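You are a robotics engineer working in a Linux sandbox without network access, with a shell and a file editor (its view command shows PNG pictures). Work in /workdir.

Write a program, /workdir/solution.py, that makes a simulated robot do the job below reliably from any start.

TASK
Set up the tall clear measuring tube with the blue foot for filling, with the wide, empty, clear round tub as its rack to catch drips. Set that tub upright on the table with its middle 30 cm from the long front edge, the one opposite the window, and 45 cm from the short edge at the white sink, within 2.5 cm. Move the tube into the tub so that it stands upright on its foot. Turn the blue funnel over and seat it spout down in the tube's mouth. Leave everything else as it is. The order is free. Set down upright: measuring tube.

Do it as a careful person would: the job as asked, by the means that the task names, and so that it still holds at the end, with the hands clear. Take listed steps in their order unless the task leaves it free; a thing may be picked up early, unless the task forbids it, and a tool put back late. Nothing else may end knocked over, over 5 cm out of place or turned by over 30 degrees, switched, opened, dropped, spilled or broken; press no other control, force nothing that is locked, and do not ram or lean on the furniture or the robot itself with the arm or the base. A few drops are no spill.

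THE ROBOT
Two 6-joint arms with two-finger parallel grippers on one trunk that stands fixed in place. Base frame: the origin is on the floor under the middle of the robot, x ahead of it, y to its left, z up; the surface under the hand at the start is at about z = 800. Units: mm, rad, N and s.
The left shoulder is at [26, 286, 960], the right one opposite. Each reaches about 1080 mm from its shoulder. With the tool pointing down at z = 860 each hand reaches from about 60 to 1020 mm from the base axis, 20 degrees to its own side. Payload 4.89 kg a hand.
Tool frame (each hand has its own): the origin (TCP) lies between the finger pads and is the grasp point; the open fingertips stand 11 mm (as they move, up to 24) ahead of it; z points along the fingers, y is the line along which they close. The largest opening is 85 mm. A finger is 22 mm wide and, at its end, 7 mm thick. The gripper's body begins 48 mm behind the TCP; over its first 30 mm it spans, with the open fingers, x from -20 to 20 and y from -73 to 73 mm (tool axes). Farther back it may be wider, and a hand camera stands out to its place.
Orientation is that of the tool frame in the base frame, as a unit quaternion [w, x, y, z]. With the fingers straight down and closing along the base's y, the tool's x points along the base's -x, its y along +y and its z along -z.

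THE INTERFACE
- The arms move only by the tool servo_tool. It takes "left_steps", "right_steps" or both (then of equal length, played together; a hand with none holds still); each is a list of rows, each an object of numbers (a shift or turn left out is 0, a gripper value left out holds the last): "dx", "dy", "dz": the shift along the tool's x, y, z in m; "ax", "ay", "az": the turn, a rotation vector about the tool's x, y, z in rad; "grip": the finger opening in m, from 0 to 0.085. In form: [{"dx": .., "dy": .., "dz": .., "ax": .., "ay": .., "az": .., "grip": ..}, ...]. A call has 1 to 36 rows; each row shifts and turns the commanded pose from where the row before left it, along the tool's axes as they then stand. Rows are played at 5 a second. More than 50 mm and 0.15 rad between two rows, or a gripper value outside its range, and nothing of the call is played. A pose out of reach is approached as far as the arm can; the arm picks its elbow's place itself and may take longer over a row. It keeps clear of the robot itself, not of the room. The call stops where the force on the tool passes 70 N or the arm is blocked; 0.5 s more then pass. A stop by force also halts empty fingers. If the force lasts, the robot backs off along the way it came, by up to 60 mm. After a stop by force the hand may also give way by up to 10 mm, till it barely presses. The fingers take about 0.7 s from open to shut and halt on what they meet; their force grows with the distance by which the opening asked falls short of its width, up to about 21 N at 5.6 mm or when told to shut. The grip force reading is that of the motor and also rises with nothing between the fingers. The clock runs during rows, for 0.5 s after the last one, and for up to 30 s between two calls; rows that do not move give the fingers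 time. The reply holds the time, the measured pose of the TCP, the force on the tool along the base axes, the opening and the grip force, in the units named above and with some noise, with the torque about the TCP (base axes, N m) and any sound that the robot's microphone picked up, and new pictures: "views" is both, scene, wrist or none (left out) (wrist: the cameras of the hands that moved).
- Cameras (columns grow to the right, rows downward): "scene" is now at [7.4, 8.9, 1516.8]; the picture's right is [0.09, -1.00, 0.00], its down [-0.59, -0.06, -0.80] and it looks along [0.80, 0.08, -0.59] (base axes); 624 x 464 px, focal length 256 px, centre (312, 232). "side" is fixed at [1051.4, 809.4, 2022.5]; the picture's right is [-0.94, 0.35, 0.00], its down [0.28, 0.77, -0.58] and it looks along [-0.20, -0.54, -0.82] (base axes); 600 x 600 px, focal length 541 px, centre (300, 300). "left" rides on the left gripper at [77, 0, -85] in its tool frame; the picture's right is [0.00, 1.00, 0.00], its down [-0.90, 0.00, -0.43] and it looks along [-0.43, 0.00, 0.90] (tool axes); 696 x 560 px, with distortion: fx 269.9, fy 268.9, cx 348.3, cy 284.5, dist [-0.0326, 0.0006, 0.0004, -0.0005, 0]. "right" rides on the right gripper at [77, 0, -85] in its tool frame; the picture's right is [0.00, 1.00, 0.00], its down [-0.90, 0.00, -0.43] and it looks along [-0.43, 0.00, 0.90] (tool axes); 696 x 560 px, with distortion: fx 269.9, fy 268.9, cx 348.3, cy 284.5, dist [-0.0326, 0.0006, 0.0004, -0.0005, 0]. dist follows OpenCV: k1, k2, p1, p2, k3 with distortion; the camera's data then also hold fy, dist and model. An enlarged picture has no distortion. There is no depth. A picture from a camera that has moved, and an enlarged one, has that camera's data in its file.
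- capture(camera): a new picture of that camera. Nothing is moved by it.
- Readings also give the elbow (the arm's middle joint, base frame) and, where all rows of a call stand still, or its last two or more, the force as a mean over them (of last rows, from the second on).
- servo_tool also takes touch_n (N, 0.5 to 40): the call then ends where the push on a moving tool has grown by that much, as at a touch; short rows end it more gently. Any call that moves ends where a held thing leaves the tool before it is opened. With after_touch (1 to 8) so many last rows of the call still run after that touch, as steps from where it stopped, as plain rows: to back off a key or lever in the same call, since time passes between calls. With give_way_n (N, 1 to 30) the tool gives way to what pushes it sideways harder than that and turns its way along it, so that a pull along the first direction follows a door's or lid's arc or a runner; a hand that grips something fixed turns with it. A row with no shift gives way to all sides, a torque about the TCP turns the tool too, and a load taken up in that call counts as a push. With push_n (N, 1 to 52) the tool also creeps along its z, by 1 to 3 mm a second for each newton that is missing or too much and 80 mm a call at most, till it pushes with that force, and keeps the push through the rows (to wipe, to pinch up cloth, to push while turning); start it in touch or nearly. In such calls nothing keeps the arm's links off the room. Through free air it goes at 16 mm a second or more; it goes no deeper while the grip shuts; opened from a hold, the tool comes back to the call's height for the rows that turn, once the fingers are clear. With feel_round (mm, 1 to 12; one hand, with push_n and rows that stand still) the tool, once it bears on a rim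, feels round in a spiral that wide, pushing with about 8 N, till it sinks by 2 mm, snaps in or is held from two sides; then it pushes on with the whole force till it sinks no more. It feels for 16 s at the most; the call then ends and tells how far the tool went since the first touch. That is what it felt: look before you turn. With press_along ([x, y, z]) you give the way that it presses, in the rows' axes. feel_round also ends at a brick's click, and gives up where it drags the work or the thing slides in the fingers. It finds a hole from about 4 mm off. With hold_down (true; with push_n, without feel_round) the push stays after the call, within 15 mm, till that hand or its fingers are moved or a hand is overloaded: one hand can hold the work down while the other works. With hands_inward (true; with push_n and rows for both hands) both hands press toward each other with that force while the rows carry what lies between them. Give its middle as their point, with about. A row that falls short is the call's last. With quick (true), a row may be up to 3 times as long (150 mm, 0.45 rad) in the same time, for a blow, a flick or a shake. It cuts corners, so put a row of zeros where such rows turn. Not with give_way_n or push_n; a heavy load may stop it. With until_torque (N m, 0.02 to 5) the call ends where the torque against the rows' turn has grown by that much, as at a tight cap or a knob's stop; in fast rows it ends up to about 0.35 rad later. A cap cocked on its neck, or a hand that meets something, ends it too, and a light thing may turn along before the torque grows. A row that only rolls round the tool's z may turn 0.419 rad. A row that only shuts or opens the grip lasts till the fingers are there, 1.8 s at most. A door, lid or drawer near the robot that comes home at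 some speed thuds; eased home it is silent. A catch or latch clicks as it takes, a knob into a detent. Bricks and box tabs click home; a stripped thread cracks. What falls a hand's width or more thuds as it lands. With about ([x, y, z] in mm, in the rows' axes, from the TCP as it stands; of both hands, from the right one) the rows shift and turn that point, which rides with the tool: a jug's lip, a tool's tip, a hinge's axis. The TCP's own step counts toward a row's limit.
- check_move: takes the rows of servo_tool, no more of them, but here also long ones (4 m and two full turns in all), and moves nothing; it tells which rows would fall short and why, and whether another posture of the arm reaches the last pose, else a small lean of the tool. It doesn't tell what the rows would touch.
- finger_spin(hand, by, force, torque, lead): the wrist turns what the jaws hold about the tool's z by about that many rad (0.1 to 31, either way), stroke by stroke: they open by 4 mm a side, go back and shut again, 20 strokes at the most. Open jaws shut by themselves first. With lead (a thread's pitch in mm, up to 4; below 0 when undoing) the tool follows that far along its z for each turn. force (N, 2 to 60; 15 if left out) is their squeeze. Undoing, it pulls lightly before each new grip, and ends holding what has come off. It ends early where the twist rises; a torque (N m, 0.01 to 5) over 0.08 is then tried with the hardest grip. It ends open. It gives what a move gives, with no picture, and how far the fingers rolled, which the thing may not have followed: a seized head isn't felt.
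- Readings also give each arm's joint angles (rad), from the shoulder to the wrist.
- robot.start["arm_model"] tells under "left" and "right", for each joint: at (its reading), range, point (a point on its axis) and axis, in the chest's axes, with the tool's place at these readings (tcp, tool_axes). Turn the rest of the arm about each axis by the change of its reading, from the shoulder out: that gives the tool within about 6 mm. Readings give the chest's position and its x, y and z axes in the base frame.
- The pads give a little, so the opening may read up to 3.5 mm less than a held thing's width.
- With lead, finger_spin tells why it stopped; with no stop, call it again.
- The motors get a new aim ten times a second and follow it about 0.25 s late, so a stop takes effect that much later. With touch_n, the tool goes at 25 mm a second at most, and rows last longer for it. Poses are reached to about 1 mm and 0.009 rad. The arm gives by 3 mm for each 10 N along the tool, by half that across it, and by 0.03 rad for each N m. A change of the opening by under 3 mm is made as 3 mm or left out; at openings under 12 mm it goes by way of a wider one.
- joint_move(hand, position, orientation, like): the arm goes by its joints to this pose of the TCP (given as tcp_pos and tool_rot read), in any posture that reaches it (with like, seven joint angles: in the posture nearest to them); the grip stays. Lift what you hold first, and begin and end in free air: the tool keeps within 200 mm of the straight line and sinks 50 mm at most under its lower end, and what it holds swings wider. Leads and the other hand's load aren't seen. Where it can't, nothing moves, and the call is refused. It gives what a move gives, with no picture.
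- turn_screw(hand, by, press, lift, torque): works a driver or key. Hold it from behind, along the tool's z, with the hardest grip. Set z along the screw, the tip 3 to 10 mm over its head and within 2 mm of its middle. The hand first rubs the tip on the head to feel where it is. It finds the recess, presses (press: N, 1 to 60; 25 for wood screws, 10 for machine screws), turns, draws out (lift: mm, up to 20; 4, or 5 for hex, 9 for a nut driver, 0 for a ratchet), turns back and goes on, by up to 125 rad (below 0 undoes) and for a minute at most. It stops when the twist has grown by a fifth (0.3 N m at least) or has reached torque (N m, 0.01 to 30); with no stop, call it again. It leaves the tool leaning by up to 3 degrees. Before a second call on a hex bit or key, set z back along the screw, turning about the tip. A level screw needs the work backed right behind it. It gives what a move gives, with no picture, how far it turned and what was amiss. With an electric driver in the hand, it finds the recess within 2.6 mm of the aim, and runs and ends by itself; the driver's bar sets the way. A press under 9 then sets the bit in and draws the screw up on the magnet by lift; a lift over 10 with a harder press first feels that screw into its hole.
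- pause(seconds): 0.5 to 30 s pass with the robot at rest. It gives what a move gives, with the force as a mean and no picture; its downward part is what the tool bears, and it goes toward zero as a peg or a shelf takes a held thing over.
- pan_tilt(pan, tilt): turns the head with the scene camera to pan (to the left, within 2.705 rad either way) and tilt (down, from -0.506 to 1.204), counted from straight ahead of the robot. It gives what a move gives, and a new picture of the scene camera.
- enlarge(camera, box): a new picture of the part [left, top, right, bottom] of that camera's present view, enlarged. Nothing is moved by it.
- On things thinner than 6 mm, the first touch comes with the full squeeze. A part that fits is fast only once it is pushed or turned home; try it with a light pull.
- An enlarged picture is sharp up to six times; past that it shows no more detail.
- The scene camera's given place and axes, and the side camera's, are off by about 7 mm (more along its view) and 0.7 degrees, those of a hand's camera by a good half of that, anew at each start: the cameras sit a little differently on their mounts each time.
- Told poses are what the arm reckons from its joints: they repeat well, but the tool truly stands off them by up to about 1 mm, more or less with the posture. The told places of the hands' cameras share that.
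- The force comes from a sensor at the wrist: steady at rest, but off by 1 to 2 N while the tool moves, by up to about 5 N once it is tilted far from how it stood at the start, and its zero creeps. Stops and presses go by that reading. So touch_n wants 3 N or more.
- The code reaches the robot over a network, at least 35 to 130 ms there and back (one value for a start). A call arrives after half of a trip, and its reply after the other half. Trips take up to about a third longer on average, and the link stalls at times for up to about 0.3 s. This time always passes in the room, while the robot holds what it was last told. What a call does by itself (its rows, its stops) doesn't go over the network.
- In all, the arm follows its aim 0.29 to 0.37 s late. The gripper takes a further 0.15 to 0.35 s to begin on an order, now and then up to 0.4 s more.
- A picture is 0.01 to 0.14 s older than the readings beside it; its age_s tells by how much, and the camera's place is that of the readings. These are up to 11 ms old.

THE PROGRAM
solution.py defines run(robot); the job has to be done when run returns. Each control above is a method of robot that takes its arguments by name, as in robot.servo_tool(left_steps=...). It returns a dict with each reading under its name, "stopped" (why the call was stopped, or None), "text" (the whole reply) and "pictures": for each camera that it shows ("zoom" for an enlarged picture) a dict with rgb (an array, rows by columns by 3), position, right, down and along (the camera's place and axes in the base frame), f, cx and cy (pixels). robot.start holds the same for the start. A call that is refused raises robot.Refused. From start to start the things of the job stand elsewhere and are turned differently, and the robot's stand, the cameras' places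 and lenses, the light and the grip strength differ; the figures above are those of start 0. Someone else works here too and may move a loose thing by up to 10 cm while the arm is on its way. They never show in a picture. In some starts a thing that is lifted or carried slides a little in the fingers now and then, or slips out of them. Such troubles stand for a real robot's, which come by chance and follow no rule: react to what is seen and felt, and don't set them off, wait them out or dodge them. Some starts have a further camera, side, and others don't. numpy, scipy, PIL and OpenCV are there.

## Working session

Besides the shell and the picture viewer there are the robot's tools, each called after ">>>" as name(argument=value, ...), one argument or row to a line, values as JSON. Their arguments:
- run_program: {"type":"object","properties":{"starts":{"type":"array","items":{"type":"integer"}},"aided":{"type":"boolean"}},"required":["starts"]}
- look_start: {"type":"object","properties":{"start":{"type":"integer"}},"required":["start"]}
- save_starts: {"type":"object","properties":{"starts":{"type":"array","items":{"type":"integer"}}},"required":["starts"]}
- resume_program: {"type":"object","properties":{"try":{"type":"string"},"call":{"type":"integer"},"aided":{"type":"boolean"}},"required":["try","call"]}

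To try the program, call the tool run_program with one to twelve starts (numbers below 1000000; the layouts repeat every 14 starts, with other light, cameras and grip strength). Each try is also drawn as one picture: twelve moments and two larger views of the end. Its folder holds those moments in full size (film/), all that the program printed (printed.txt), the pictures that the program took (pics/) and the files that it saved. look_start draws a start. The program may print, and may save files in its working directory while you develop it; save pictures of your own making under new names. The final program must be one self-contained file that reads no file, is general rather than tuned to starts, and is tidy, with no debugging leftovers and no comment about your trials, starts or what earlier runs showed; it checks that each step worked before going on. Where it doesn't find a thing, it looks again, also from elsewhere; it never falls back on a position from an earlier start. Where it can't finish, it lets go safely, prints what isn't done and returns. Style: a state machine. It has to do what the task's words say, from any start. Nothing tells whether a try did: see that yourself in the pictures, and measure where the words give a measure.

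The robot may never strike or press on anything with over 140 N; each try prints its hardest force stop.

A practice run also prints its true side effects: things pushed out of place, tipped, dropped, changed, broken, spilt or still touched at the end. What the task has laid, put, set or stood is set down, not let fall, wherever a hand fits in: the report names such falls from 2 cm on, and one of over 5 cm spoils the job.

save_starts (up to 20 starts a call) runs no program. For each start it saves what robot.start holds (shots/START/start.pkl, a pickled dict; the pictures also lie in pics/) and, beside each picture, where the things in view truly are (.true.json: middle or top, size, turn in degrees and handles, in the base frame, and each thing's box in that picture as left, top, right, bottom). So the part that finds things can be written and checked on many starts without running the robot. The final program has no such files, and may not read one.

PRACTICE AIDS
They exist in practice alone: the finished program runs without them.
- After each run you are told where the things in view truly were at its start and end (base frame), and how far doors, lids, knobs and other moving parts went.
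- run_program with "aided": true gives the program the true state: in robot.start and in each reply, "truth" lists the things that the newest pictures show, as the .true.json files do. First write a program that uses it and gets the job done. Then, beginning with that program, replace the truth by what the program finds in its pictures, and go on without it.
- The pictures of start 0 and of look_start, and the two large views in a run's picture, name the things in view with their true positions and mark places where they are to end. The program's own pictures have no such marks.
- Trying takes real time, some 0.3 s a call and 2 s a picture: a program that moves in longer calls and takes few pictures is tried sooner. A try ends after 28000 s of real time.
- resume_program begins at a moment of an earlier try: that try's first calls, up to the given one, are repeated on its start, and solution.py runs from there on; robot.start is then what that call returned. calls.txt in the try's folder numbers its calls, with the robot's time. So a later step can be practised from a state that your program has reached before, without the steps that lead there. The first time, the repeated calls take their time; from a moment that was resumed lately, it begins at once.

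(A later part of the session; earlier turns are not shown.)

View /workdir/dev/side.png

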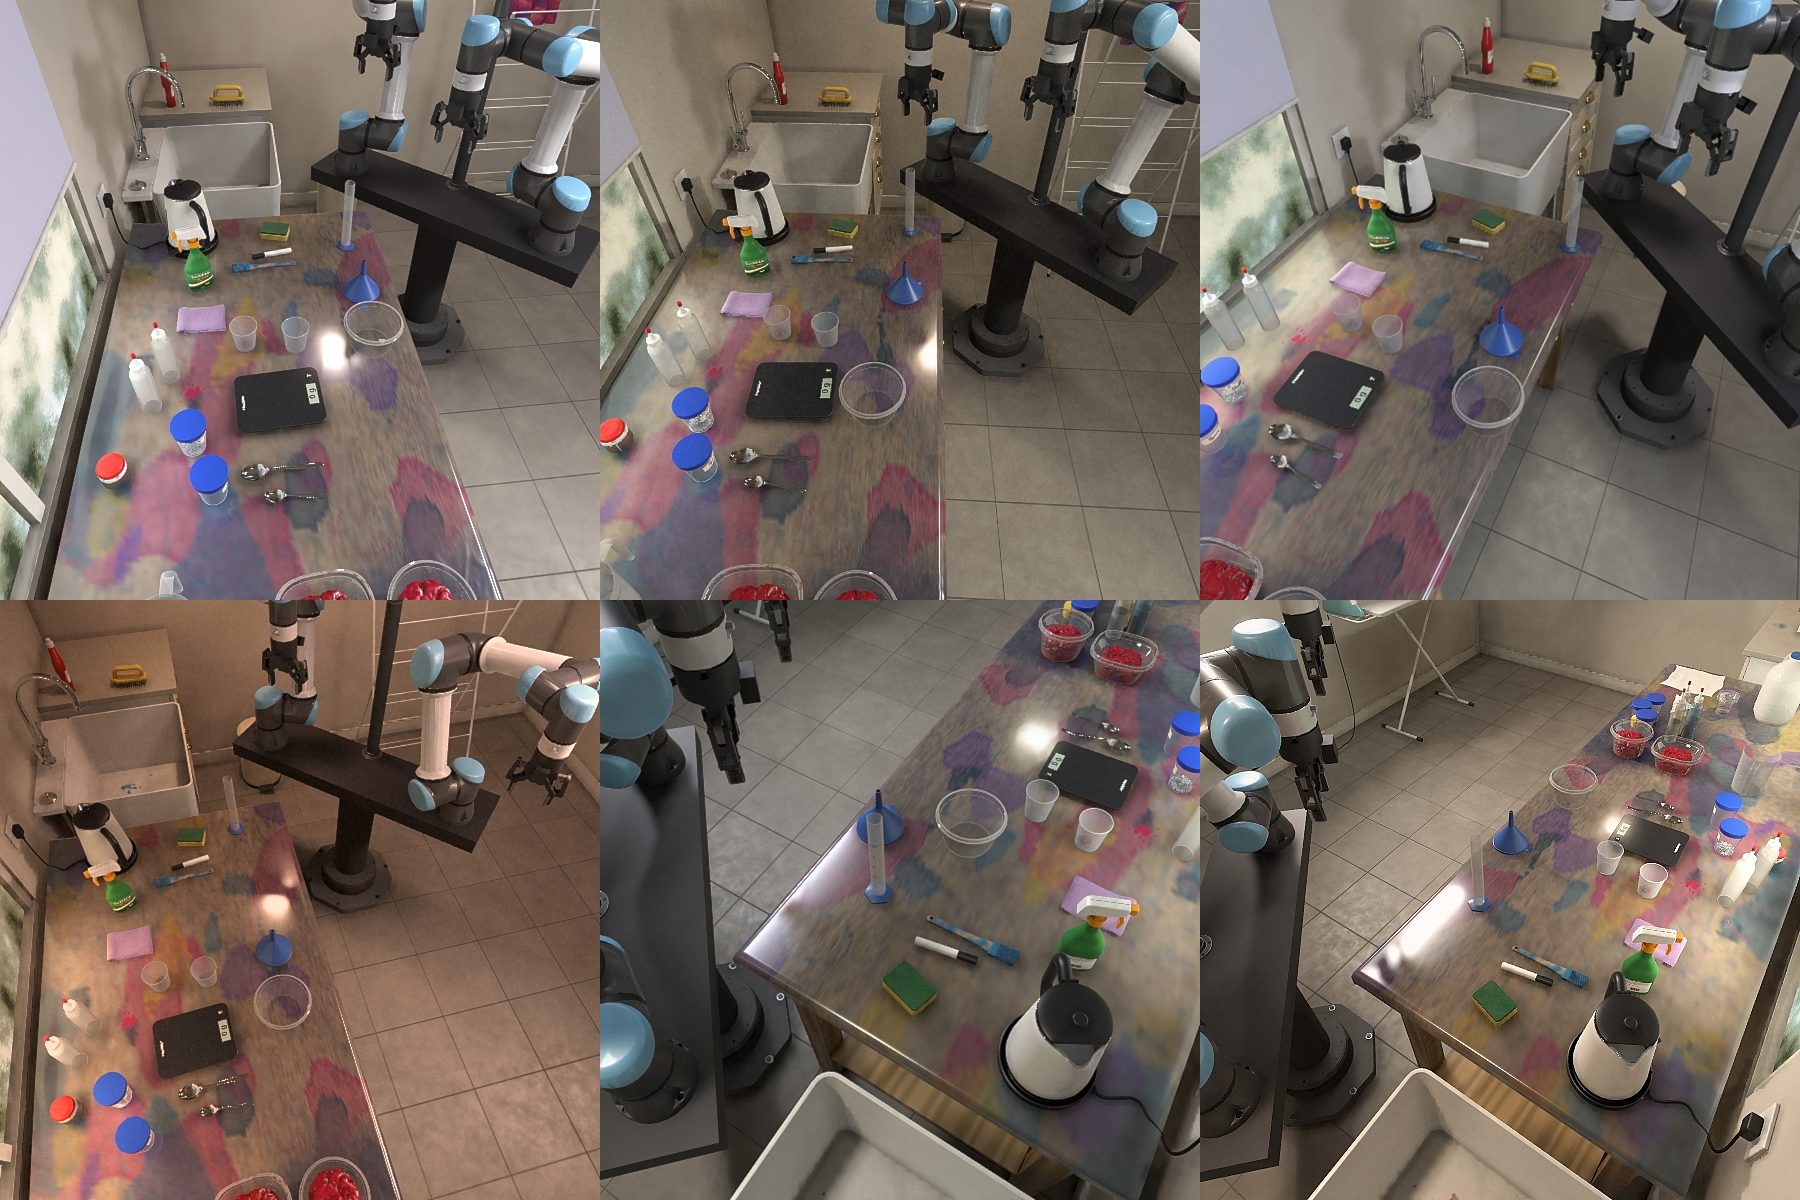

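>>> run_program(
  starts=[0],
  aided=true,
)

```text
start 0: the program ran to its end; ended at 1 s after 9 calls; force stops 0; side effects: none; picture: runs/002_start0/film.png
truly, at the start (base frame, mm): clean dye tub middle [797.0, 207.0, 846.0], turned -139.0 degrees; mixing area top [1103.0, -127.0, 800.0], turned -135.0 degrees; measuring cylinder middle [574.0, -164.0, 925.0], turned -106.0 degrees; funnel middle [649.0, 55.0, 862.0], turned -22.0 degrees
truly, at the end (base frame, mm): clean dye tub middle [797.0, 207.0, 846.0], turned -139.0 degrees; mixing area top [1103.0, -127.0, 800.0], turned -135.0 degrees; measuring cylinder middle [574.0, -164.0, 925.0], turned -106.0 degrees; funnel middle [649.0, 55.0, 862.0], turned -22.0 degrees
    ]), 'down': array([-0.5917, -0.0561, -0.8042]), 'along': array([ 0.8006,  0.0759, -0.5943]), 'f': 1319.9, 'cx': 294.0, 'cy': 25.8, 'age_s': 0.017, 'rgb': (464, 624, 3)} 5.16 times; it has an f, cx and cy of its own
scene measuring cylinder {'position': array([   7.4,    8.9, 1516.8]), 'right': array([ 0.0944, -0.9955,  0.    ]), 'down': array([-0.5917, -0.0561, -0.8042]), 'along': array([ 0.8006,  0.0759, -0.5943]), 'f': 1142.2, 'cx': -11.5, 'cy': 17.8, 'age_s': 0.034, 'rgb': (464, 624, 3)} 4.46 times; it has an f, cx and cy of its own
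side clean dye tub {'position': array([1051.4,  809.4, 2022.5]), 'right': array([-0.9375,  0.348 ,  0.    ]), 'down': array([ 0.284 ,  0.7651, -0.578 ]), 'along': array([-0.2011, -0.5418, -0.8161]), 'f': 2495.6, 'cx': 249.2, 'cy': 27.7, 'age_s': 0.091, 'rgb': (600, 600, 3)} 4.62 times; it has an f, cx and cy of its own
side funnel {'position': array([1051.4,  809.4, 2022.5]), 'right': array([-0.9375,  0.348 ,  0.    ]), 'down': array([ 0.284 ,  0.7651, -0.578 ]), 'along': array([-0.2011, -0.5418, -0.8161]), 'f': 2681.2, 'cx': 89.3, 'cy': 342.1, 'age_s': 0.108, 'rgb': (600, 600, 3)} 4.96 times; it has an f, cx and cy of its own
side measuring cylinder {'position': array([1051.4,  809.4, 2022.5]), 'right': array([-0.9375,  0.348 ,  0.    ]), 'down': array([ 0.284 ,  0.7651, -0.578 ]), 'along': array([-0.2011, -0.5418, -0.8161]), 'f': 2845.8, 'cx': 100.0, 'cy': 763.2, 'age_s': 0.068, 'rgb': (600, 600, 3)} 5.26 times; it has an f, cx and cy of its own
right clean dye tub {'position': array([ 358. , -189.4, 1326. ]), 'right': array([-1.9e-03,  1.0e+00, -3.0e-04]), 'down': array([0.9016, 0.0018, 0.4326]), 'along': array([ 4.326e-01,  5.000e-04, -9.016e-01]), 'f': 1049.7, 'cx': -338.4, 'cy': -49.1, 'age_s': 0.033, 'rgb': (562, 696, 3)} 3.89 times; it has an f, cx and cy of its own
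right funnel {'position': array([ 358.1, -189.4, 1326. ]), 'right': array([-1.9e-03,  1.0e+00, -3.0e-04]), 'down': array([0.9016, 0.0018, 0.4326]), 'along': array([ 4.326e-01,  6.000e-04, -9.016e-01]), 'f': 928.2, 'cx': -74.3, 'cy': 174.7, 'age_s': 0.037, 'rgb': (562, 696, 3)} 3.44 times; it has an f, cx and cy of its own
right measuring cylinder {'position': array([ 358.1, -189.4, 1326. ]), 'right': array([-1.8e-03,  1.0e+00, -3.0e-04]), 'down': array([0.9016, 0.0018, 0.4326]), 'along': array([ 4.326e-01,  5.000e-04, -9.016e-01]), 'f': 787.0, 'cx': 304.1, 'cy': 243.7, 'age_s': 0.02, 'rgb': (562, 696, 3)} 2.92 times; it has an f, cx and cy of its own
```

```bash
cd /workdir; ls -R runs | head -60; head -c 1500 runs/002_start0/printed.txt; cat runs/002_start0/calls.txt; python3 -c "
from PIL import Image
import glob
fs=sorted(glob.glob('runs/002_start0/pics/*zoom*.png'))
W=Image.new('RGB',(640*3,580*3))
for i,f in enumerate(fs): W.paste(Image.open(f),(640*(i%3),580*(i//3)))
W.save(f'dev/z.png')
"
```

```text
runs:
002_start0

runs/002_start0:
calls.txt
film
film.png
pics
printed.txt
solution.py

runs/002_start0/film:
00_0s.png
01_0s.png
02_0s.png
03_0s.png
04_0s.png
05_0s.png
06_1s.png
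07_1s.png
08_1s.png
09_1s.png
10_1s.png
11_1s.png

runs/002_start0/pics:
000_left.json
000_left.png
000_right.json
000_right.png
000_scene.json
000_scene.png
000_side.json
000_side.png
001_zoom.json
001_zoom.png
002_zoom.json
002_zoom.png
003_zoom.json
003_zoom.png
004_zoom.json
004_zoom.png
005_zoom.json
005_zoom.png
006_zoom.json
006_zoom.png
007_zoom.json
007_zoom.png
008_zoom.json
008_zoom.png
009_zoom.json
009_zoom.png
[{'name': 'clean dye tub', 'centre': [797.0, 207.0, 846.0], 'size': [147.0, 147.0, 92.0], 'yaw': -139.0, 'tilt': 0, 'foot_top_z': [800.0, 892.0]}, {'name': 'mixing area', 'top': [1103.0, -127.0, 800.0], 'size': [1120.0, 520.0], 'yaw': -135.0}, {'name': 'measuring cylinder', 'centre': [574.0, -164.0, 925.0], 'size': [66.0, 57.0, 250.0], 'yaw': -106.0, 'tilt': 0, 'foot_top_z': [800.0, 1050.0]}, {'name': 'funnel', 'centre': [649.0, 55.0, 862.0], 'size': [135.0, 115.0, 125.0], 'yaw': -22.0, 'tilt': 0, 'foot_top_z': [800.0, 925.0]}]
scene clean dye tub {'position': array([   7.4,    8.9, 1516.8]), 'right': array([ 0.0943, -0.9955,  0.    ]), 'down': array([-0.5917, -0.0561, -0.8042]), 'along': array([ 0.8006,  0.0759, -0.5943]), 'f': 1503.7, 'cx': 491.1, 'cy': 146.8, 'age_s': 0.047, 'rgb': (464, 624, 3)} 5.87 times; it has an f, cx and cy of its own
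scene funnel {'position': array([   7.4,    8.9, 1516.8]), 'right': array([ 0.0943, -0.9955,  0.    ]), 'down': array([-0.5917, -0.0561, -0.8042]), 'along': array([ 0.8006,  0.0759, -0.5943]), 'f': 1319.9, 'cx': 294.0, 'cy': 25.8, 'age_s': 0.017, 'rgb': (464, 624, 3)} 5.16 times; it has an f, cx and cy of its own
scene measuring cylinder {'position': array([   7.4,    8.9, 1516.8]), 'right': array([ 0.0944, -0.9955,  0.    ]), 'down': array([-0.5917, -0.0561, -0.8042]), 'along': array([ 0.8006,  0.0759, -0.5943]), 'f': 1142.2, 'cx': -11.5, 'cy': 17.8, 'age_s': 0.034, 'rgb': (464, 624, 3)} 4.46 times; it has an f, cx and cy of its own
s1 0.1 s enlarge
2 0.3 s enlarge
3 0.4 s enlarge
4 0.6 s enlarge
5 0.7 s enlarge
6 0.9 s enlarge
7 1.0 s enlarge
8 1.2 s enlarge
9 1.4 s enlarge
```

View /workdir/dev/z.png

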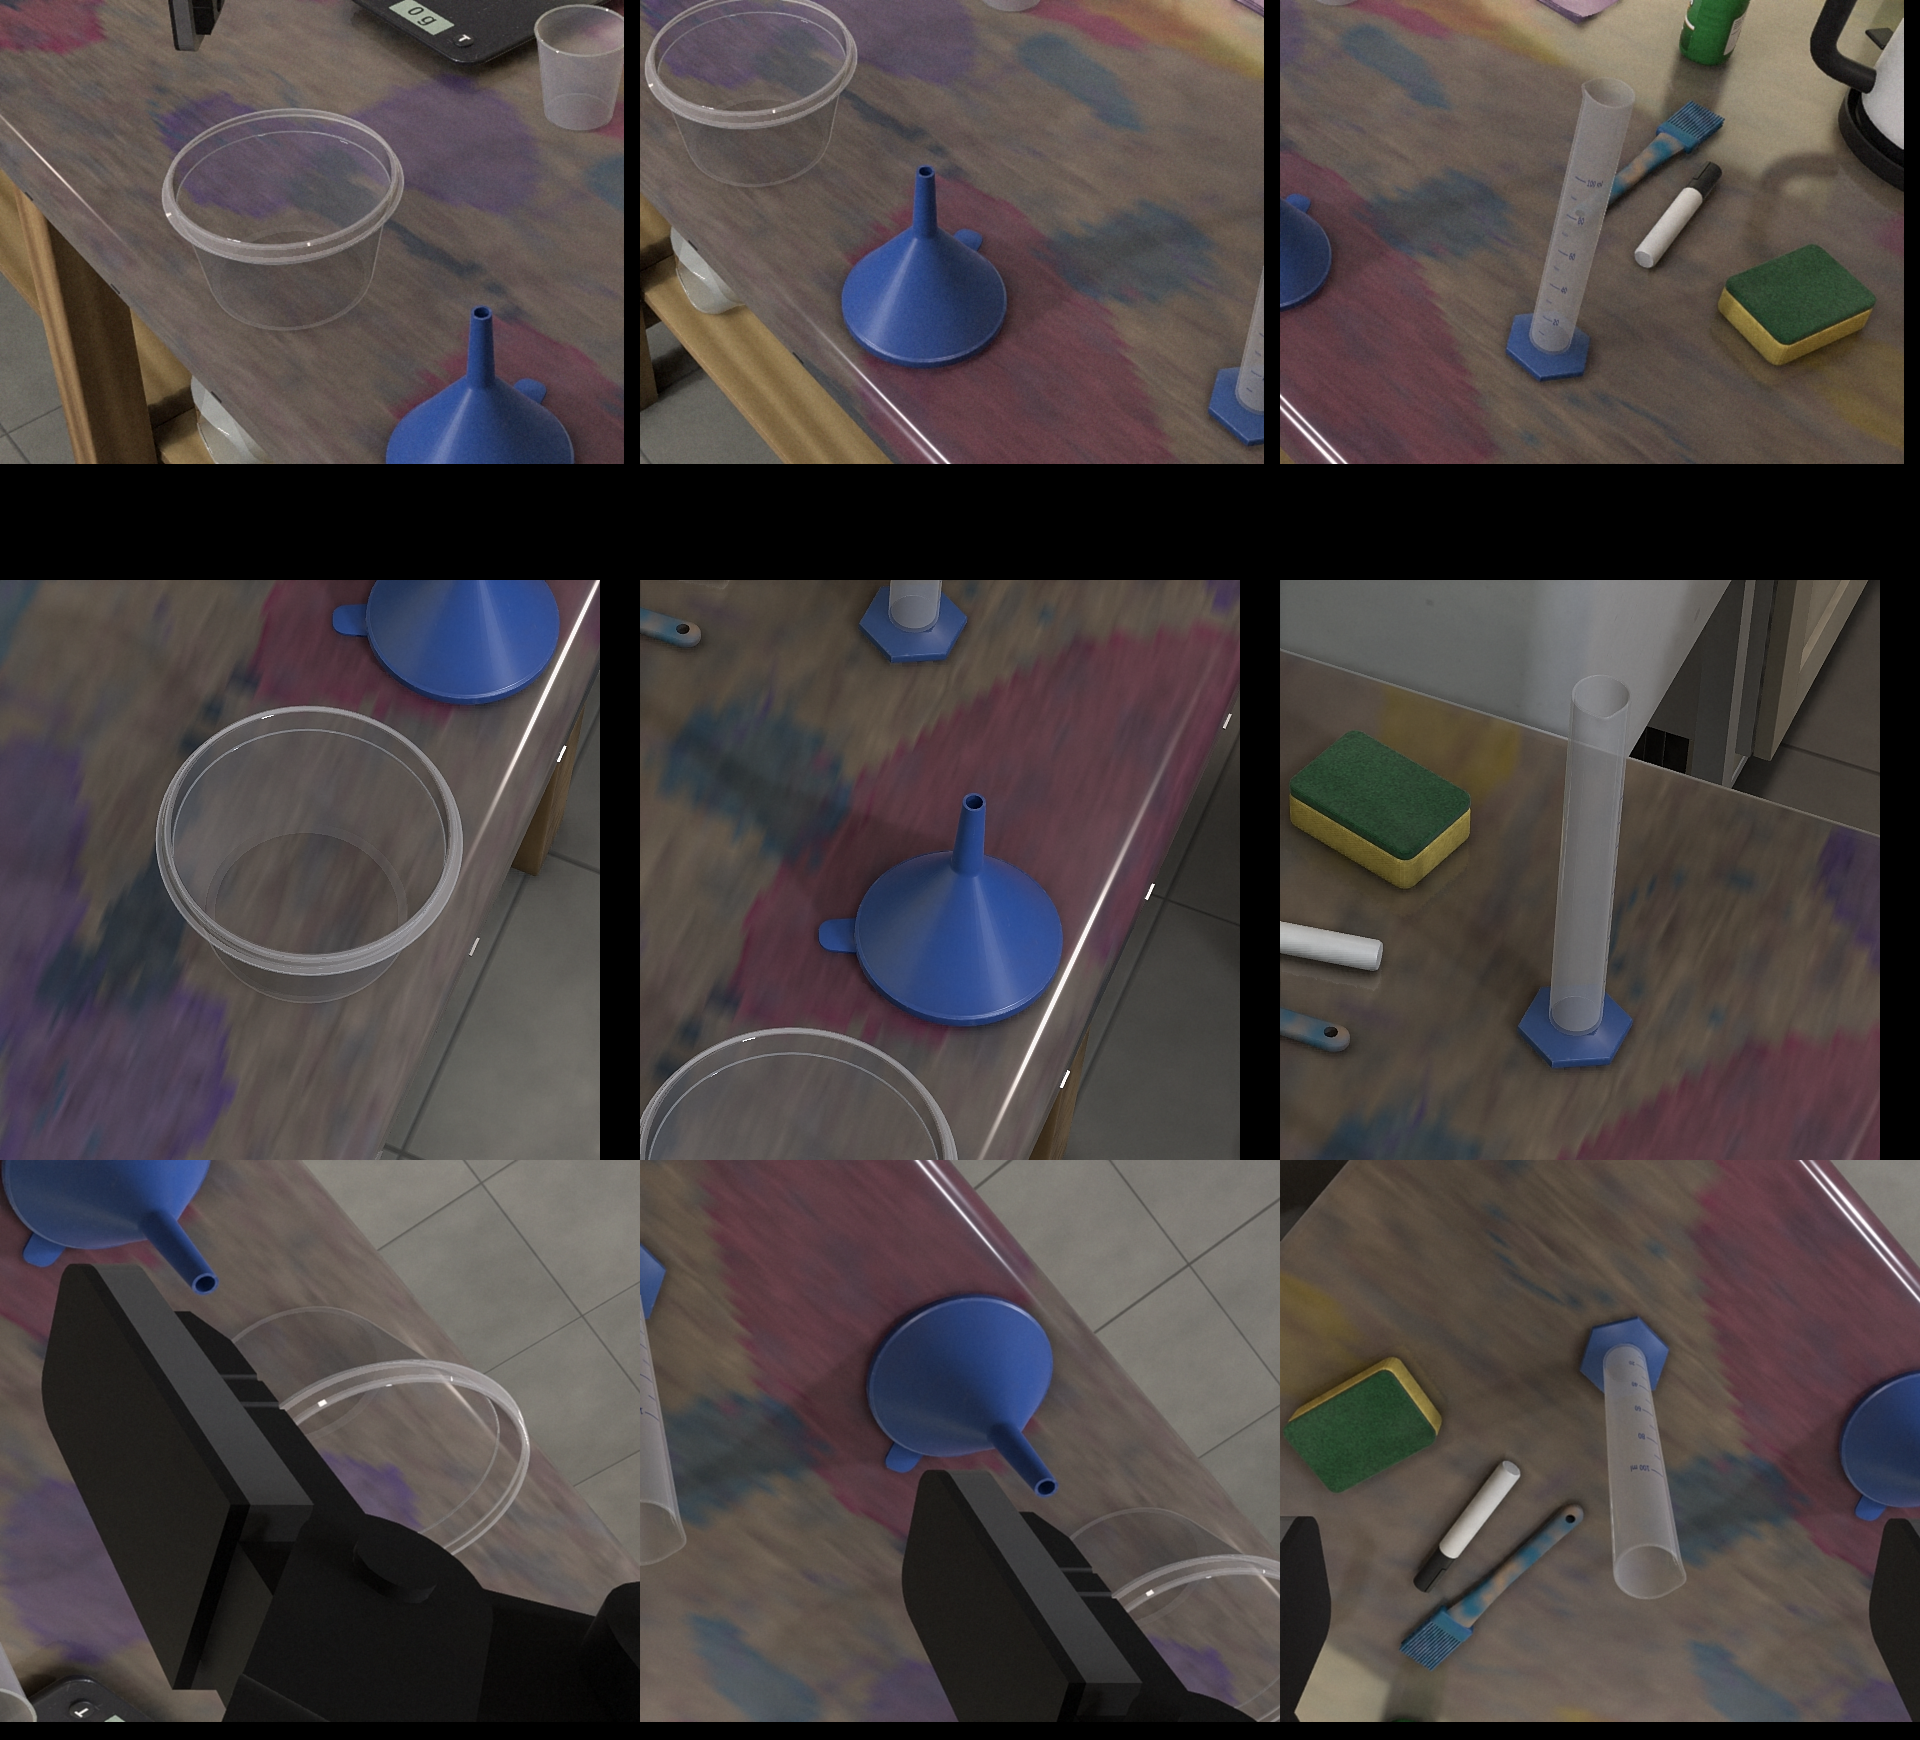

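```bash
cd /workdir; cat > dev/tab.py <<'E'
import pickle,json,glob,sys,numpy as np
from PIL import Image
import cv2
u=np.array([1,1])/2**.5; v=np.array([1,-1])/2**.5
def truth(s):
    T={}
    for f in glob.glob(f'shots/{s}/pics/*.true.json'):
        for t in json.load(open(f))['things']: T[t['name']]=t
    return T
def corner(T): return np.array(T['mixing area']['top'][:2])-630*u-530*v
if __name__=='__main__':
  for s in range(14):
    T=truth(s); C=corner(T)
    print(s,C.round(),(C+450*u+300*v).round(),[(n[:7],int((np.array(T[n]['centre'][:2])-C)@u),int((np.array(T[n]['centre'][:2])-C)@v)) for n in ('measuring cylinder','funnel','clean dye tub')])
  out=[]
  for s,cam in ((0,'side'),(10,'side'),(1,'side'),(7,'scene')):
    T=truth(s); C=corner(T)
    p=pickle.load(open(f'shots/{s}/start.pkl','rb'))['pictures'][cam]
    U,V=np.meshgrid(np.arange(-100,1500,2.),np.arange(-100,900,2.))
    X=np.dstack([C[0]+U*u[0]+V*v[0],C[1]+U*u[1]+V*v[1],U*0+800])-p['position']
    z=X@p['along']
    im=cv2.remap(p['rgb'],(p['cx']+p['f']*(X@p['right'])/z).astype('f4'),(p['cy']+p['f']*(X@p['down'])/z).astype('f4'),1)
    for a in range(0,1500,100): cv2.line(im,((a+100)//2,0),((a+100)//2,500),(255,255,0) if a%500==0 else (120,120,120),1)
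    for a in range(0,900,100): cv2.line(im,(0,(a+100)//2),(800,(a+100)//2),(255,255,0) if a%500==0 else (120,120,120),1)
    cv2.circle(im,(275,200),37,(0,255,0),1)
    out.append(im)
  Image.fromarray(np.vstack([np.hstack(out[:2]),np.hstack(out[2:])])).save('dev/o.png')
E
python3 dev/tab.py
```

```text
0 [ 283. -198.] [813. -92.] [('measuri', 229, 182), ('funnel', 437, 80), ('clean d', 649, 77)]
1 [ 283. -198.] [813. -92.] [('measuri', 220, 113), ('funnel', 459, 105), ('clean d', 661, 117)]
2 [ 283. -198.] [813. -92.] [('measuri', 115, 107), ('funnel', 432, 103), ('clean d', 867, 169)]
3 [ 248. -234.] [ 778. -128.] [('measuri', 164, 113), ('funnel', 502, 105), ('clean d', 943, 74)]
4 [ 248. -233.] [ 778. -127.] [('measuri', 129, 66), ('funnel', 569, 106), ('clean d', 787, 49)]
5 [ 248. -234.] [ 778. -128.] [('measuri', 185, 217), ('funnel', 516, 106), ('clean d', 845, 100)]
6 [ 248. -163.] [778. -57.] [('measuri', 130, 196), ('funnel', 557, 56), ('clean d', 774, 188)]
7 [ 354. -198.] [884. -92.] [('measuri', 118, 184), ('funnel', 644, 150), ('clean d', 857, 167)]
8 [ 248. -233.] [ 778. -127.] [('measuri', 322, 140), ('funnel', 475, 61), ('clean d', 893, 165)]
9 [ 248. -163.] [778. -57.] [('measuri', 188, 245), ('funnel', 524, 58), ('clean d', 788, 91)]
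10 [ 212. -198.] [742. -92.] [('measuri', 296, 170), ('funnel', 467, 67), ('clean d', 535, 266)]
11 [ 318. -163.] [848. -57.] [('measuri', 371, 133), ('funnel', 638, 76), ('clean d', 940, 119)]
12 [ 283. -198.] [813. -92.] [('measuri', 132, 190), ('funnel', 581, 70), ('clean d', 884, 155)]
13 [ 212. -198.] [742. -92.] [('measuri', 212, 160), ('funnel', 507, 109), ('clean d', 891, 135)]
```

View /workdir/dev/o.png

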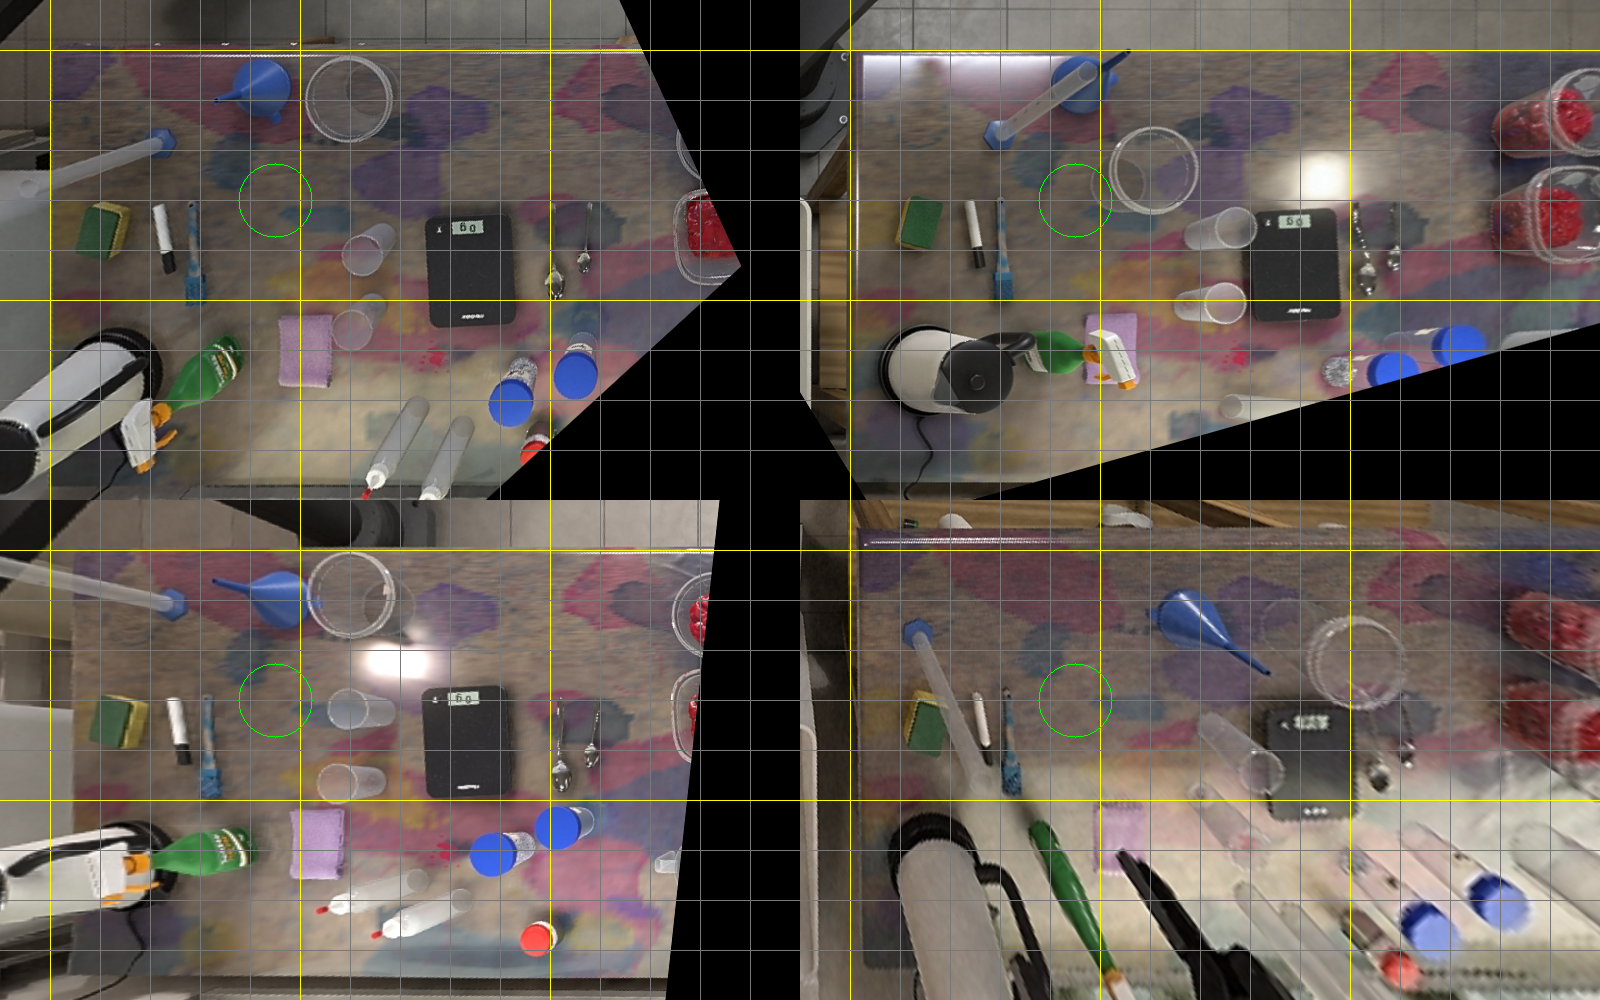

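>>> look_start(
  start=1,
)

```text
time_s: 0.0
left_tcp_pos: [449.2, 151.2, 1240.9]
left_tool_rot: [0.0, 0.0, 1.0, 0.0]
left_ft_force: [0.0, 0.0, 0.0]
left_ft_torque: [0.0, 0.0, 0.0]
left_width: 85.3
left_finger_force: 0.1
left_joint angles: [0.318, -0.059, 0.0, 1.375, 1.316, 1.571, 0.318]
left_elbow: [33.9, 421.0, 1383.8]
right_tcp_pos: [346.6, -174.1, 1318.5]
right_tool_rot: [0.0, 0.0, 1.0, 0.0]
right_ft_force: [0.0, 0.0, 0.0]
right_ft_torque: [0.0, 0.0, 0.0]
right_width: 85.3
right_finger_force: 0.0
right_joint angles: [0.346, -0.218, 0.0, 1.295, 1.077, 1.571, 0.346]
right_elbow: [-28.9, -444.9, 1374.9]
chest position: [-0.1, -0.0, 960.1]
chest axes: [[1.0, 0.0002, 0.0], [-0.0002, 1.0, 0.0], [0.0, 0.0, 1.0]]
head pan, tilt: [-0.145, 0.738]
pictures: runs/003_start1/pics/000_scene.png, runs/003_start1/pics/000_right.png, runs/003_start1/pics/000_left.png, runs/003_start1/pics/000_side.png
```

>>> look_start(
  start=7,
)

```text
time_s: 0.0
left_tcp_pos: [364.8, 629.0, 1241.5]
left_tool_rot: [0.001, -0.001, 1.0, 0.0]
left_ft_force: [0.0, 0.0, 0.0]
left_ft_torque: [0.0, 0.0, 0.0]
left_width: 85.1
left_finger_force: 0.0
left_joint angles: [-0.972, -0.309, 0.0, 1.573, 1.265, 1.571, -0.97]
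left_elbow: [-7.2, 309.2, 1364.9]
right_tcp_pos: [362.8, -137.1, 1306.8]
right_tool_rot: [0.0, 0.0, 1.0, 0.001]
right_ft_force: [0.0, 0.0, 0.0]
right_ft_torque: [0.0, 0.0, 0.0]
right_width: 85.1
right_finger_force: 0.0
right_joint angles: [0.421, -0.147, 0.0, 1.274, 1.127, 1.569, 0.421]
right_elbow: [0.0, -439.0, 1379.8]
chest position: [0.2, -0.1, 960.1]
chest axes: [[1.0, 0.0002, 0.0], [-0.0002, 1.0, 0.0], [0.0, 0.0, 1.0]]
head pan, tilt: [-0.059, 0.768]
pictures: runs/004_start7/pics/000_scene.png, runs/004_start7/pics/000_right.png, runs/004_start7/pics/000_left.png, runs/004_start7/pics/000_side.png
```

View /workdir/runs/003_start1/pics/000_right.png

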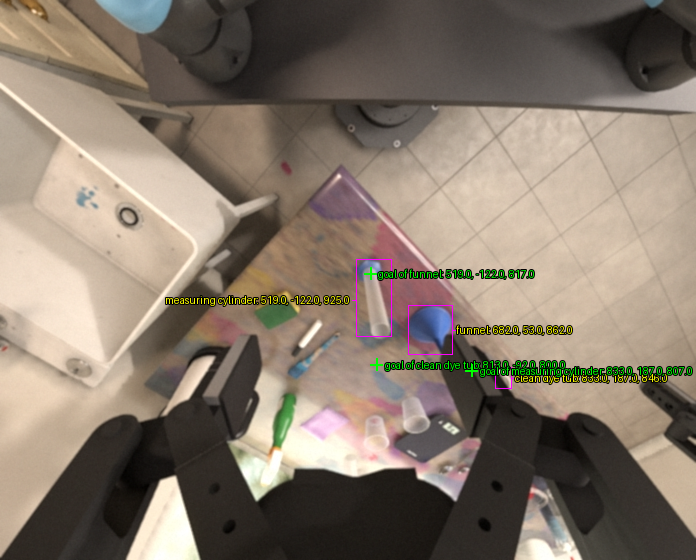

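View /workdir/runs/004_start7/pics/000_side.png

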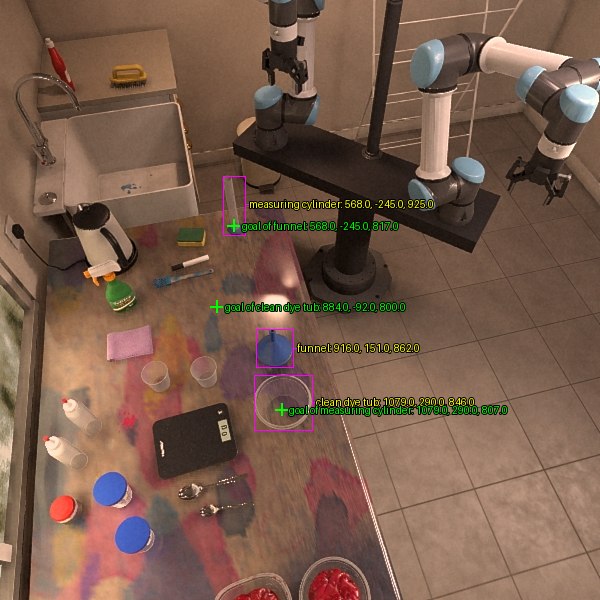

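```bash
cd /workdir; cat > dev/meas.py <<'E'
import json,numpy as np,cv2
from PIL import Image
def load(f):
    p=json.load(open(f+'.json')); p={k:(np.array(v) if isinstance(v,list) else v) for k,v in p.items()}
    p['rgb']=np.array(Image.open(f+'.png').convert('RGB')); return p
# elevation view through the axis of the thing
def elev(p,c,h,w=90,s=4):
    d=np.array(c)-p['position'][:2]; d/=np.linalg.norm(d); r=np.array([d[1],-d[0]])
    A,Z=np.meshgrid(np.arange(-w,w,1/s),np.arange(800+h,740,-1/s))
    X=np.dstack([c[0]+A*r[0],c[1]+A*r[1],Z])-p['position']; z=X@p['along']
    im=cv2.remap(p['rgb'],(p['cx']+p['f']*(X@p['right'])/z).astype('f4'),(p['cy']+p['f']*(X@p['down'])/z).astype('f4'),cv2.INTER_CUBIC)
    im=np.clip(im*1.6,0,255).astype('u1')
    o=im.copy()
    for a in range(-w,w,10): cv2.line(o,((a+w)*s,0),((a+w)*s,2000),(255,255,0) if a%50==0 else (0,0,0),1)
    for a in range(-60,h,10): cv2.line(o,(0,(h-a)*s),(2000,(h-a)*s),(255,255,0) if a%50==0 else (0,0,0),1)
    return cv2.addWeighted(im,.7,o,.3,0)
R='runs/002_start0/pics/'
a=elev(load(R+'001_zoom'),(797,207),160); b=elev(load(R+'002_zoom'),(649,55),160)
Image.fromarray(np.hstack([a,b])).save('dev/o.png')
E
python3 dev/meas.py
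```

```text
(no output)
```

View /workdir/dev/o.png

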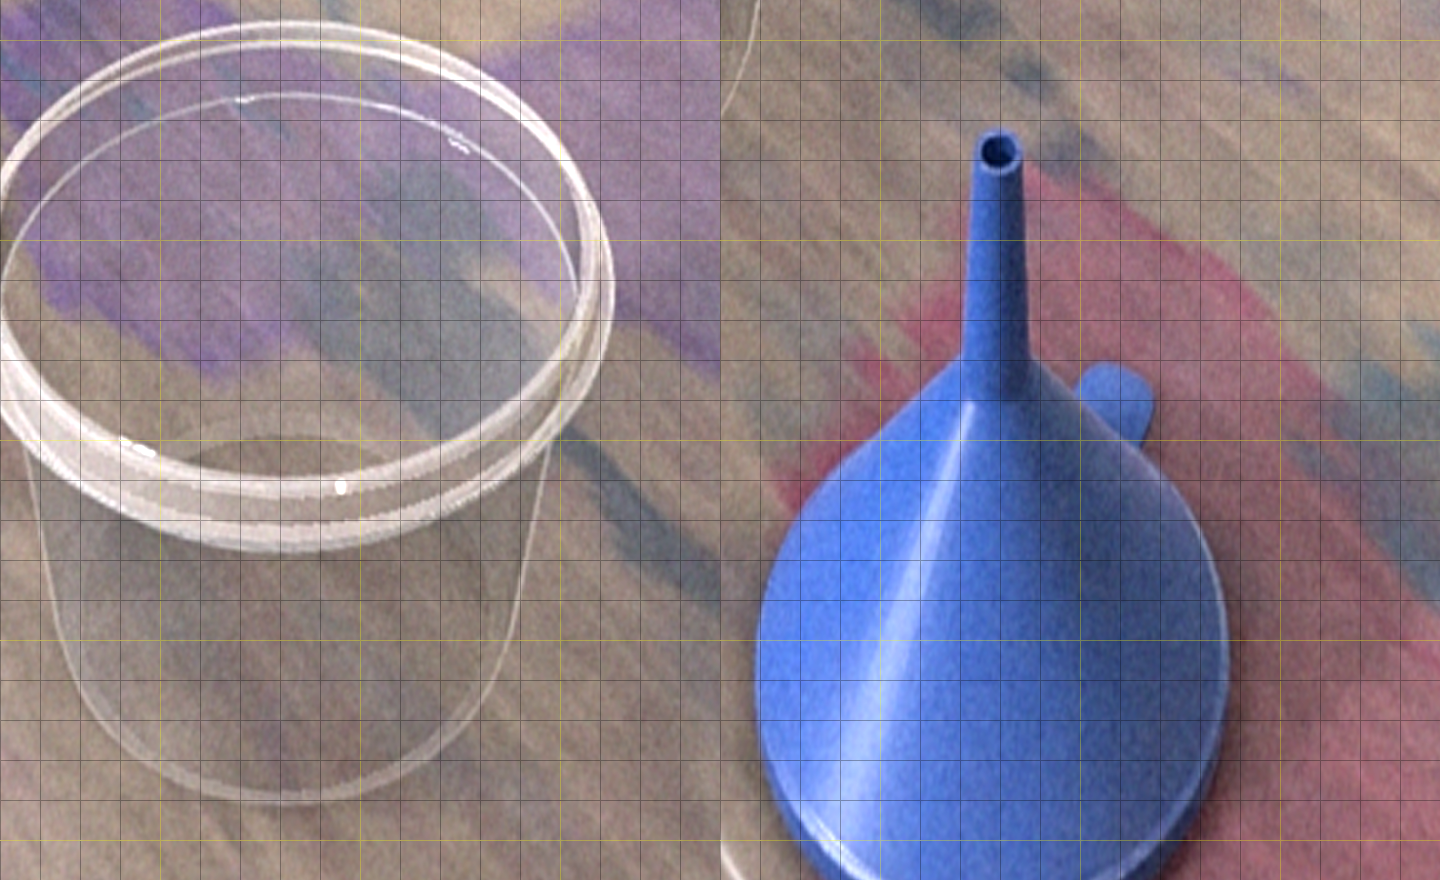

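```bash
cd /workdir
cat > dev/kin.py <<'E'
import numpy as np
from scipy.spatial.transform import Rotation
def turn(v): return Rotation.from_rotvec(v).as_matrix()
def unit(v): return np.asarray(v,float)/np.linalg.norm(v)
def tool(heading,pitch,roll=0.0):
    """z along heading, pitched down; roll 0: camera (x) below / toward the robot"""
    z=np.array([np.cos(heading)*np.cos(pitch),np.sin(heading)*np.cos(pitch),-np.sin(pitch)])
    y=np.array([-np.sin(heading),np.cos(heading),0])
    return np.column_stack([np.cross(y,z),y,z])@turn([0,0,roll])
K=[0,1,3,4,5,6]
class Kin:
    def __init__(s,start,hand):
        m=start['arm_model'][hand]; A=np.array(start['chest axes']); c=np.array(start['chest position'])
        s.q0=np.array(m['at'])[K]; s.lim=np.array(m['range'])[K]
        s.P=c+np.array(m['point'])[K]@A; s.W=np.array([unit(a) for a in np.array(m['axis'])[K]@A])
        s.tcp=c+np.array(m['tcp'])@A; s.R=Rotation.from_matrix((np.array(m['tool_axes'])@A).T).as_matrix()
    def fk(s,q):
        Rs=Rotation.from_rotvec(s.W*(q-s.q0)[:,None]).as_matrix()
        R=np.eye(3);t=np.zeros(3);P=[];W=[]
        for i in range(6):
            P.append(R@s.P[i]+t);W.append(R@s.W[i])
            R=R@Rs[i]; t=P[-1]-R@s.P[i]
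        return R@s.tcp+t,R@s.R,np.array(P),np.array(W)
    def ik(s,p,R,q):
        q=np.array(q,float)
        for _ in range(40):
            pp,RR,P,W=s.fk(q)
            e=np.r_[(p-pp)/300,Rotation.from_matrix(R@RR.T).as_rotvec()]
            if np.abs(e).max()<2e-4: return q
            J=np.vstack([np.cross(W,pp-P).T/300,W.T])
            d=J.T@np.linalg.solve(J@J.T+1e-3*np.eye(6),e)
            q+=d*min(1,.5/np.abs(d).max())
        return None
E
cat > dev/t1.py <<'E'
import sys,pickle; sys.path.insert(0,'dev')
from kin import *; from tab import *
np.set_printoptions(precision=2,suppress=True,linewidth=200)
d=np.radians
st=pickle.load(open('shots/0/start.pkl','rb')); L=Kin(st,'left'); Rr=Kin(st,'right')
for s in (0,7,10,11,4):
    T=truth(s); G=corner(T)+450*u+300*v; F=np.array(T['funnel']['centre'][:2]); c=np.array(T['measuring cylinder']['centre'][:2]); tb=np.array(T['clean dye tub']['centre'][:2])
    print(s)
    for h in (-20,-45):
        print(' pick',h,L.ik(np.r_[F,884],tool(d(h),d(8),np.pi),[.3,.3,1.9,.7,-1.5,0]))
    for h in (-45,-60):
        print(' place',h,L.ik(np.r_[G,1090],tool(d(h),d(-8),0),[.3,.6,1.2,.3,-1.,3]))
    for P,z in((c,1020),(c,1140),(G,1140)):
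        b=np.arctan2(P[1]+420,P[0]-60)
        print(' tube',Rr.ik(np.r_[P,z],tool(b,d(60)),Rr.q0))
    for P in (tb,G):
      for z in (875,1025):
        b=np.arctan2(P[1]-420,P[0]-60)
        print(' tub',[ (L.ik(np.r_[P-68*np.array([np.cos(b),np.sin(b)]),z],tool(b,d(90-t),np.pi/2),L.q0)) for t in (0,10)])
E
python3 dev/t1.py
```

```text
0
 pick -20 [ 0.37  0.53  1.95  0.77 -1.59  0.  ]
 pick -45 [ 0.14  0.54  1.94  0.73 -0.94 -0.1 ]
 place -45 [ 0.33  0.71  1.19  0.49 -1.12  3.21]
 place -60 [ 0.26  0.76  1.1   0.49 -0.79  3.28]
 tube [ 0.16  0.02  2.09  2.62  1.42 -0.26]
 tube [ 0.16 -0.09  1.87  2.29  1.42 -0.26]
 tube [ 0.22  0.52  1.13  2.16  1.47 -0.17]
 tub [array([ 0.09,  0.61,  1.47,  2.08,  1.57, -1.76]), array([ 0.08,  0.55,  1.63,  2.35,  1.54, -1.77])]
 tub [array([ 0.09,  0.49,  1.25,  1.74,  1.57, -1.76]), array([ 0.08,  0.4 ,  1.44,  2.01,  1.54, -1.77])]
 tub [array([ 0.44,  0.96,  0.83,  1.79,  1.57, -1.73]), array([ 0.43,  0.87,  1.07,  2.1 ,  1.54, -1.74])]
 tub [array([ 0.44,  0.94,  0.48,  1.42,  1.57, -1.73]), array([ 0.43,  0.78,  0.83,  1.78,  1.54, -1.74])]
7
 pick -20 [ 0.08  0.89  1.26  0.43 -1.31 -0.04]
 pick -45 [-0.05  0.98  1.07  0.27 -0.75 -0.15]
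 place -45 [ 0.3   0.88  0.89  0.36 -1.09  3.21]
 place -60 [ 0.23  0.95  0.75  0.33 -0.77  3.29]
 tube [ 0.   -0.07  2.18  2.61  1.41 -0.29]
 tube [ 0.   -0.19  1.95  2.27  1.41 -0.29]
 tube [ 0.2   0.71  0.82  2.05  1.48 -0.15]
 tub [None, None]
 tub [None, None]
 tub [array([ 0.41,  1.23,  0.31,  1.54,  1.57, -1.72]), array([ 0.4 ,  1.04,  0.73,  1.94,  1.54, -1.72])]
 tub [None, array([ 0.4 ,  1.03,  0.36,  1.57,  1.54, -1.72])]
10
 pick -20 [ 0.35  0.43  2.15  0.86 -1.57 -0.  ]
 pick -45 [ 0.09  0.43  2.13  0.82 -0.88 -0.12]
 place -45 [ 0.37  0.57  1.43  0.58 -1.16  3.2 ]
 place -60 [ 0.28  0.61  1.36  0.59 -0.82  3.27]
 tube [ 0.27  0.02  2.09  2.62  1.42 -0.26]
 tube [ 0.27 -0.09  1.87  2.29  1.42 -0.26]
 tube [ 0.24  0.35  1.37  2.23  1.47 -0.18]
 tub [array([ 0.36,  0.77,  1.2 ,  1.96,  1.57, -1.75]), array([ 0.35,  0.7 ,  1.38,  2.25,  1.54, -1.75])]
 tub [array([ 0.36,  0.68,  0.96,  1.63,  1.57, -1.75]), array([ 0.35,  0.57,  1.18,  1.92,  1.54, -1.75])]
 tub [array([ 0.47,  0.8 ,  1.13,  1.93,  1.57, -1.74]), array([ 0.46,  0.73,  1.32,  2.22,  1.54, -1.75])]
 tub [array([ 0.47,  0.72,  0.88,  1.6 ,  1.57, -1.74]), array([ 0.46,  0.61,  1.11,  1.9 ,  1.54, -1.75])]
11
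 pick -20 [-0.06  0.68  1.67  0.62 -1.17 -0.06]
 pick -45 [-0.2   0.78  1.47  0.43 -0.6  -0.21]
 place -45 [ 0.27  0.74  1.13  0.47 -1.06  3.22]
 place -60 [ 0.2   0.81  1.02  0.47 -0.73  3.3 ]
 tube [ 0.39  0.42  1.6   2.53  1.46 -0.19]
 tube [ 0.39  0.33  1.4   2.24  1.46 -0.19]
 tube [ 0.25  0.65  0.92  2.09  1.48 -0.16]
 tub [None, array([-0.15,  1.2 ,  0.41,  1.79,  1.54, -1.72])]
 tub [None, None]
 tub [array([ 0.39,  1.  ,  0.76,  1.76,  1.57, -1.73]), array([ 0.38,  0.89,  1.01,  2.08,  1.54, -1.73])]
 tub [array([ 0.39,  1.  ,  0.37,  1.37,  1.57, -1.73]), array([ 0.38,  0.82,  0.77,  1.76,  1.54, -1.73])]
4
 pick -20 [ 0.23  0.6   1.82  0.71 -1.46 -0.02]
 pick -45 [ 0.04  0.64  1.75  0.63 -0.84 -0.13]
 place -45 [ 0.4   0.68  1.24  0.5  -1.19  3.2 ]
 place -60 [ 0.32  0.73  1.16  0.5  -0.85  3.26]
 tube [ 0.12 -0.51  2.46  2.42  1.33 -0.44]
 tube [ 0.12 -0.59  2.18  2.06  1.33 -0.44]
 tube [ 0.18  0.4   1.3   2.22  1.47 -0.18]
 tub [array([-0.02,  0.66,  1.38,  2.04,  1.57, -1.76]), array([-0.03,  0.6 ,  1.55,  2.32,  1.54, -1.77])]
 tub [array([-0.02,  0.55,  1.16,  1.71,  1.57, -1.76]), array([-0.03,  0.46,  1.35,  1.99,  1.54, -1.77])]
 tub [array([ 0.49,  0.94,  0.87,  1.81,  1.57, -1.73]), array([ 0.48,  0.85,  1.1 ,  2.12,  1.54, -1.74])]
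 tub [array([ 0.49,  0.9 ,  0.55,  1.46,  1.57, -1.73]), array([ 0.48,  0.75,  0.88,  1.8 ,  1.54, -1.74])]
```

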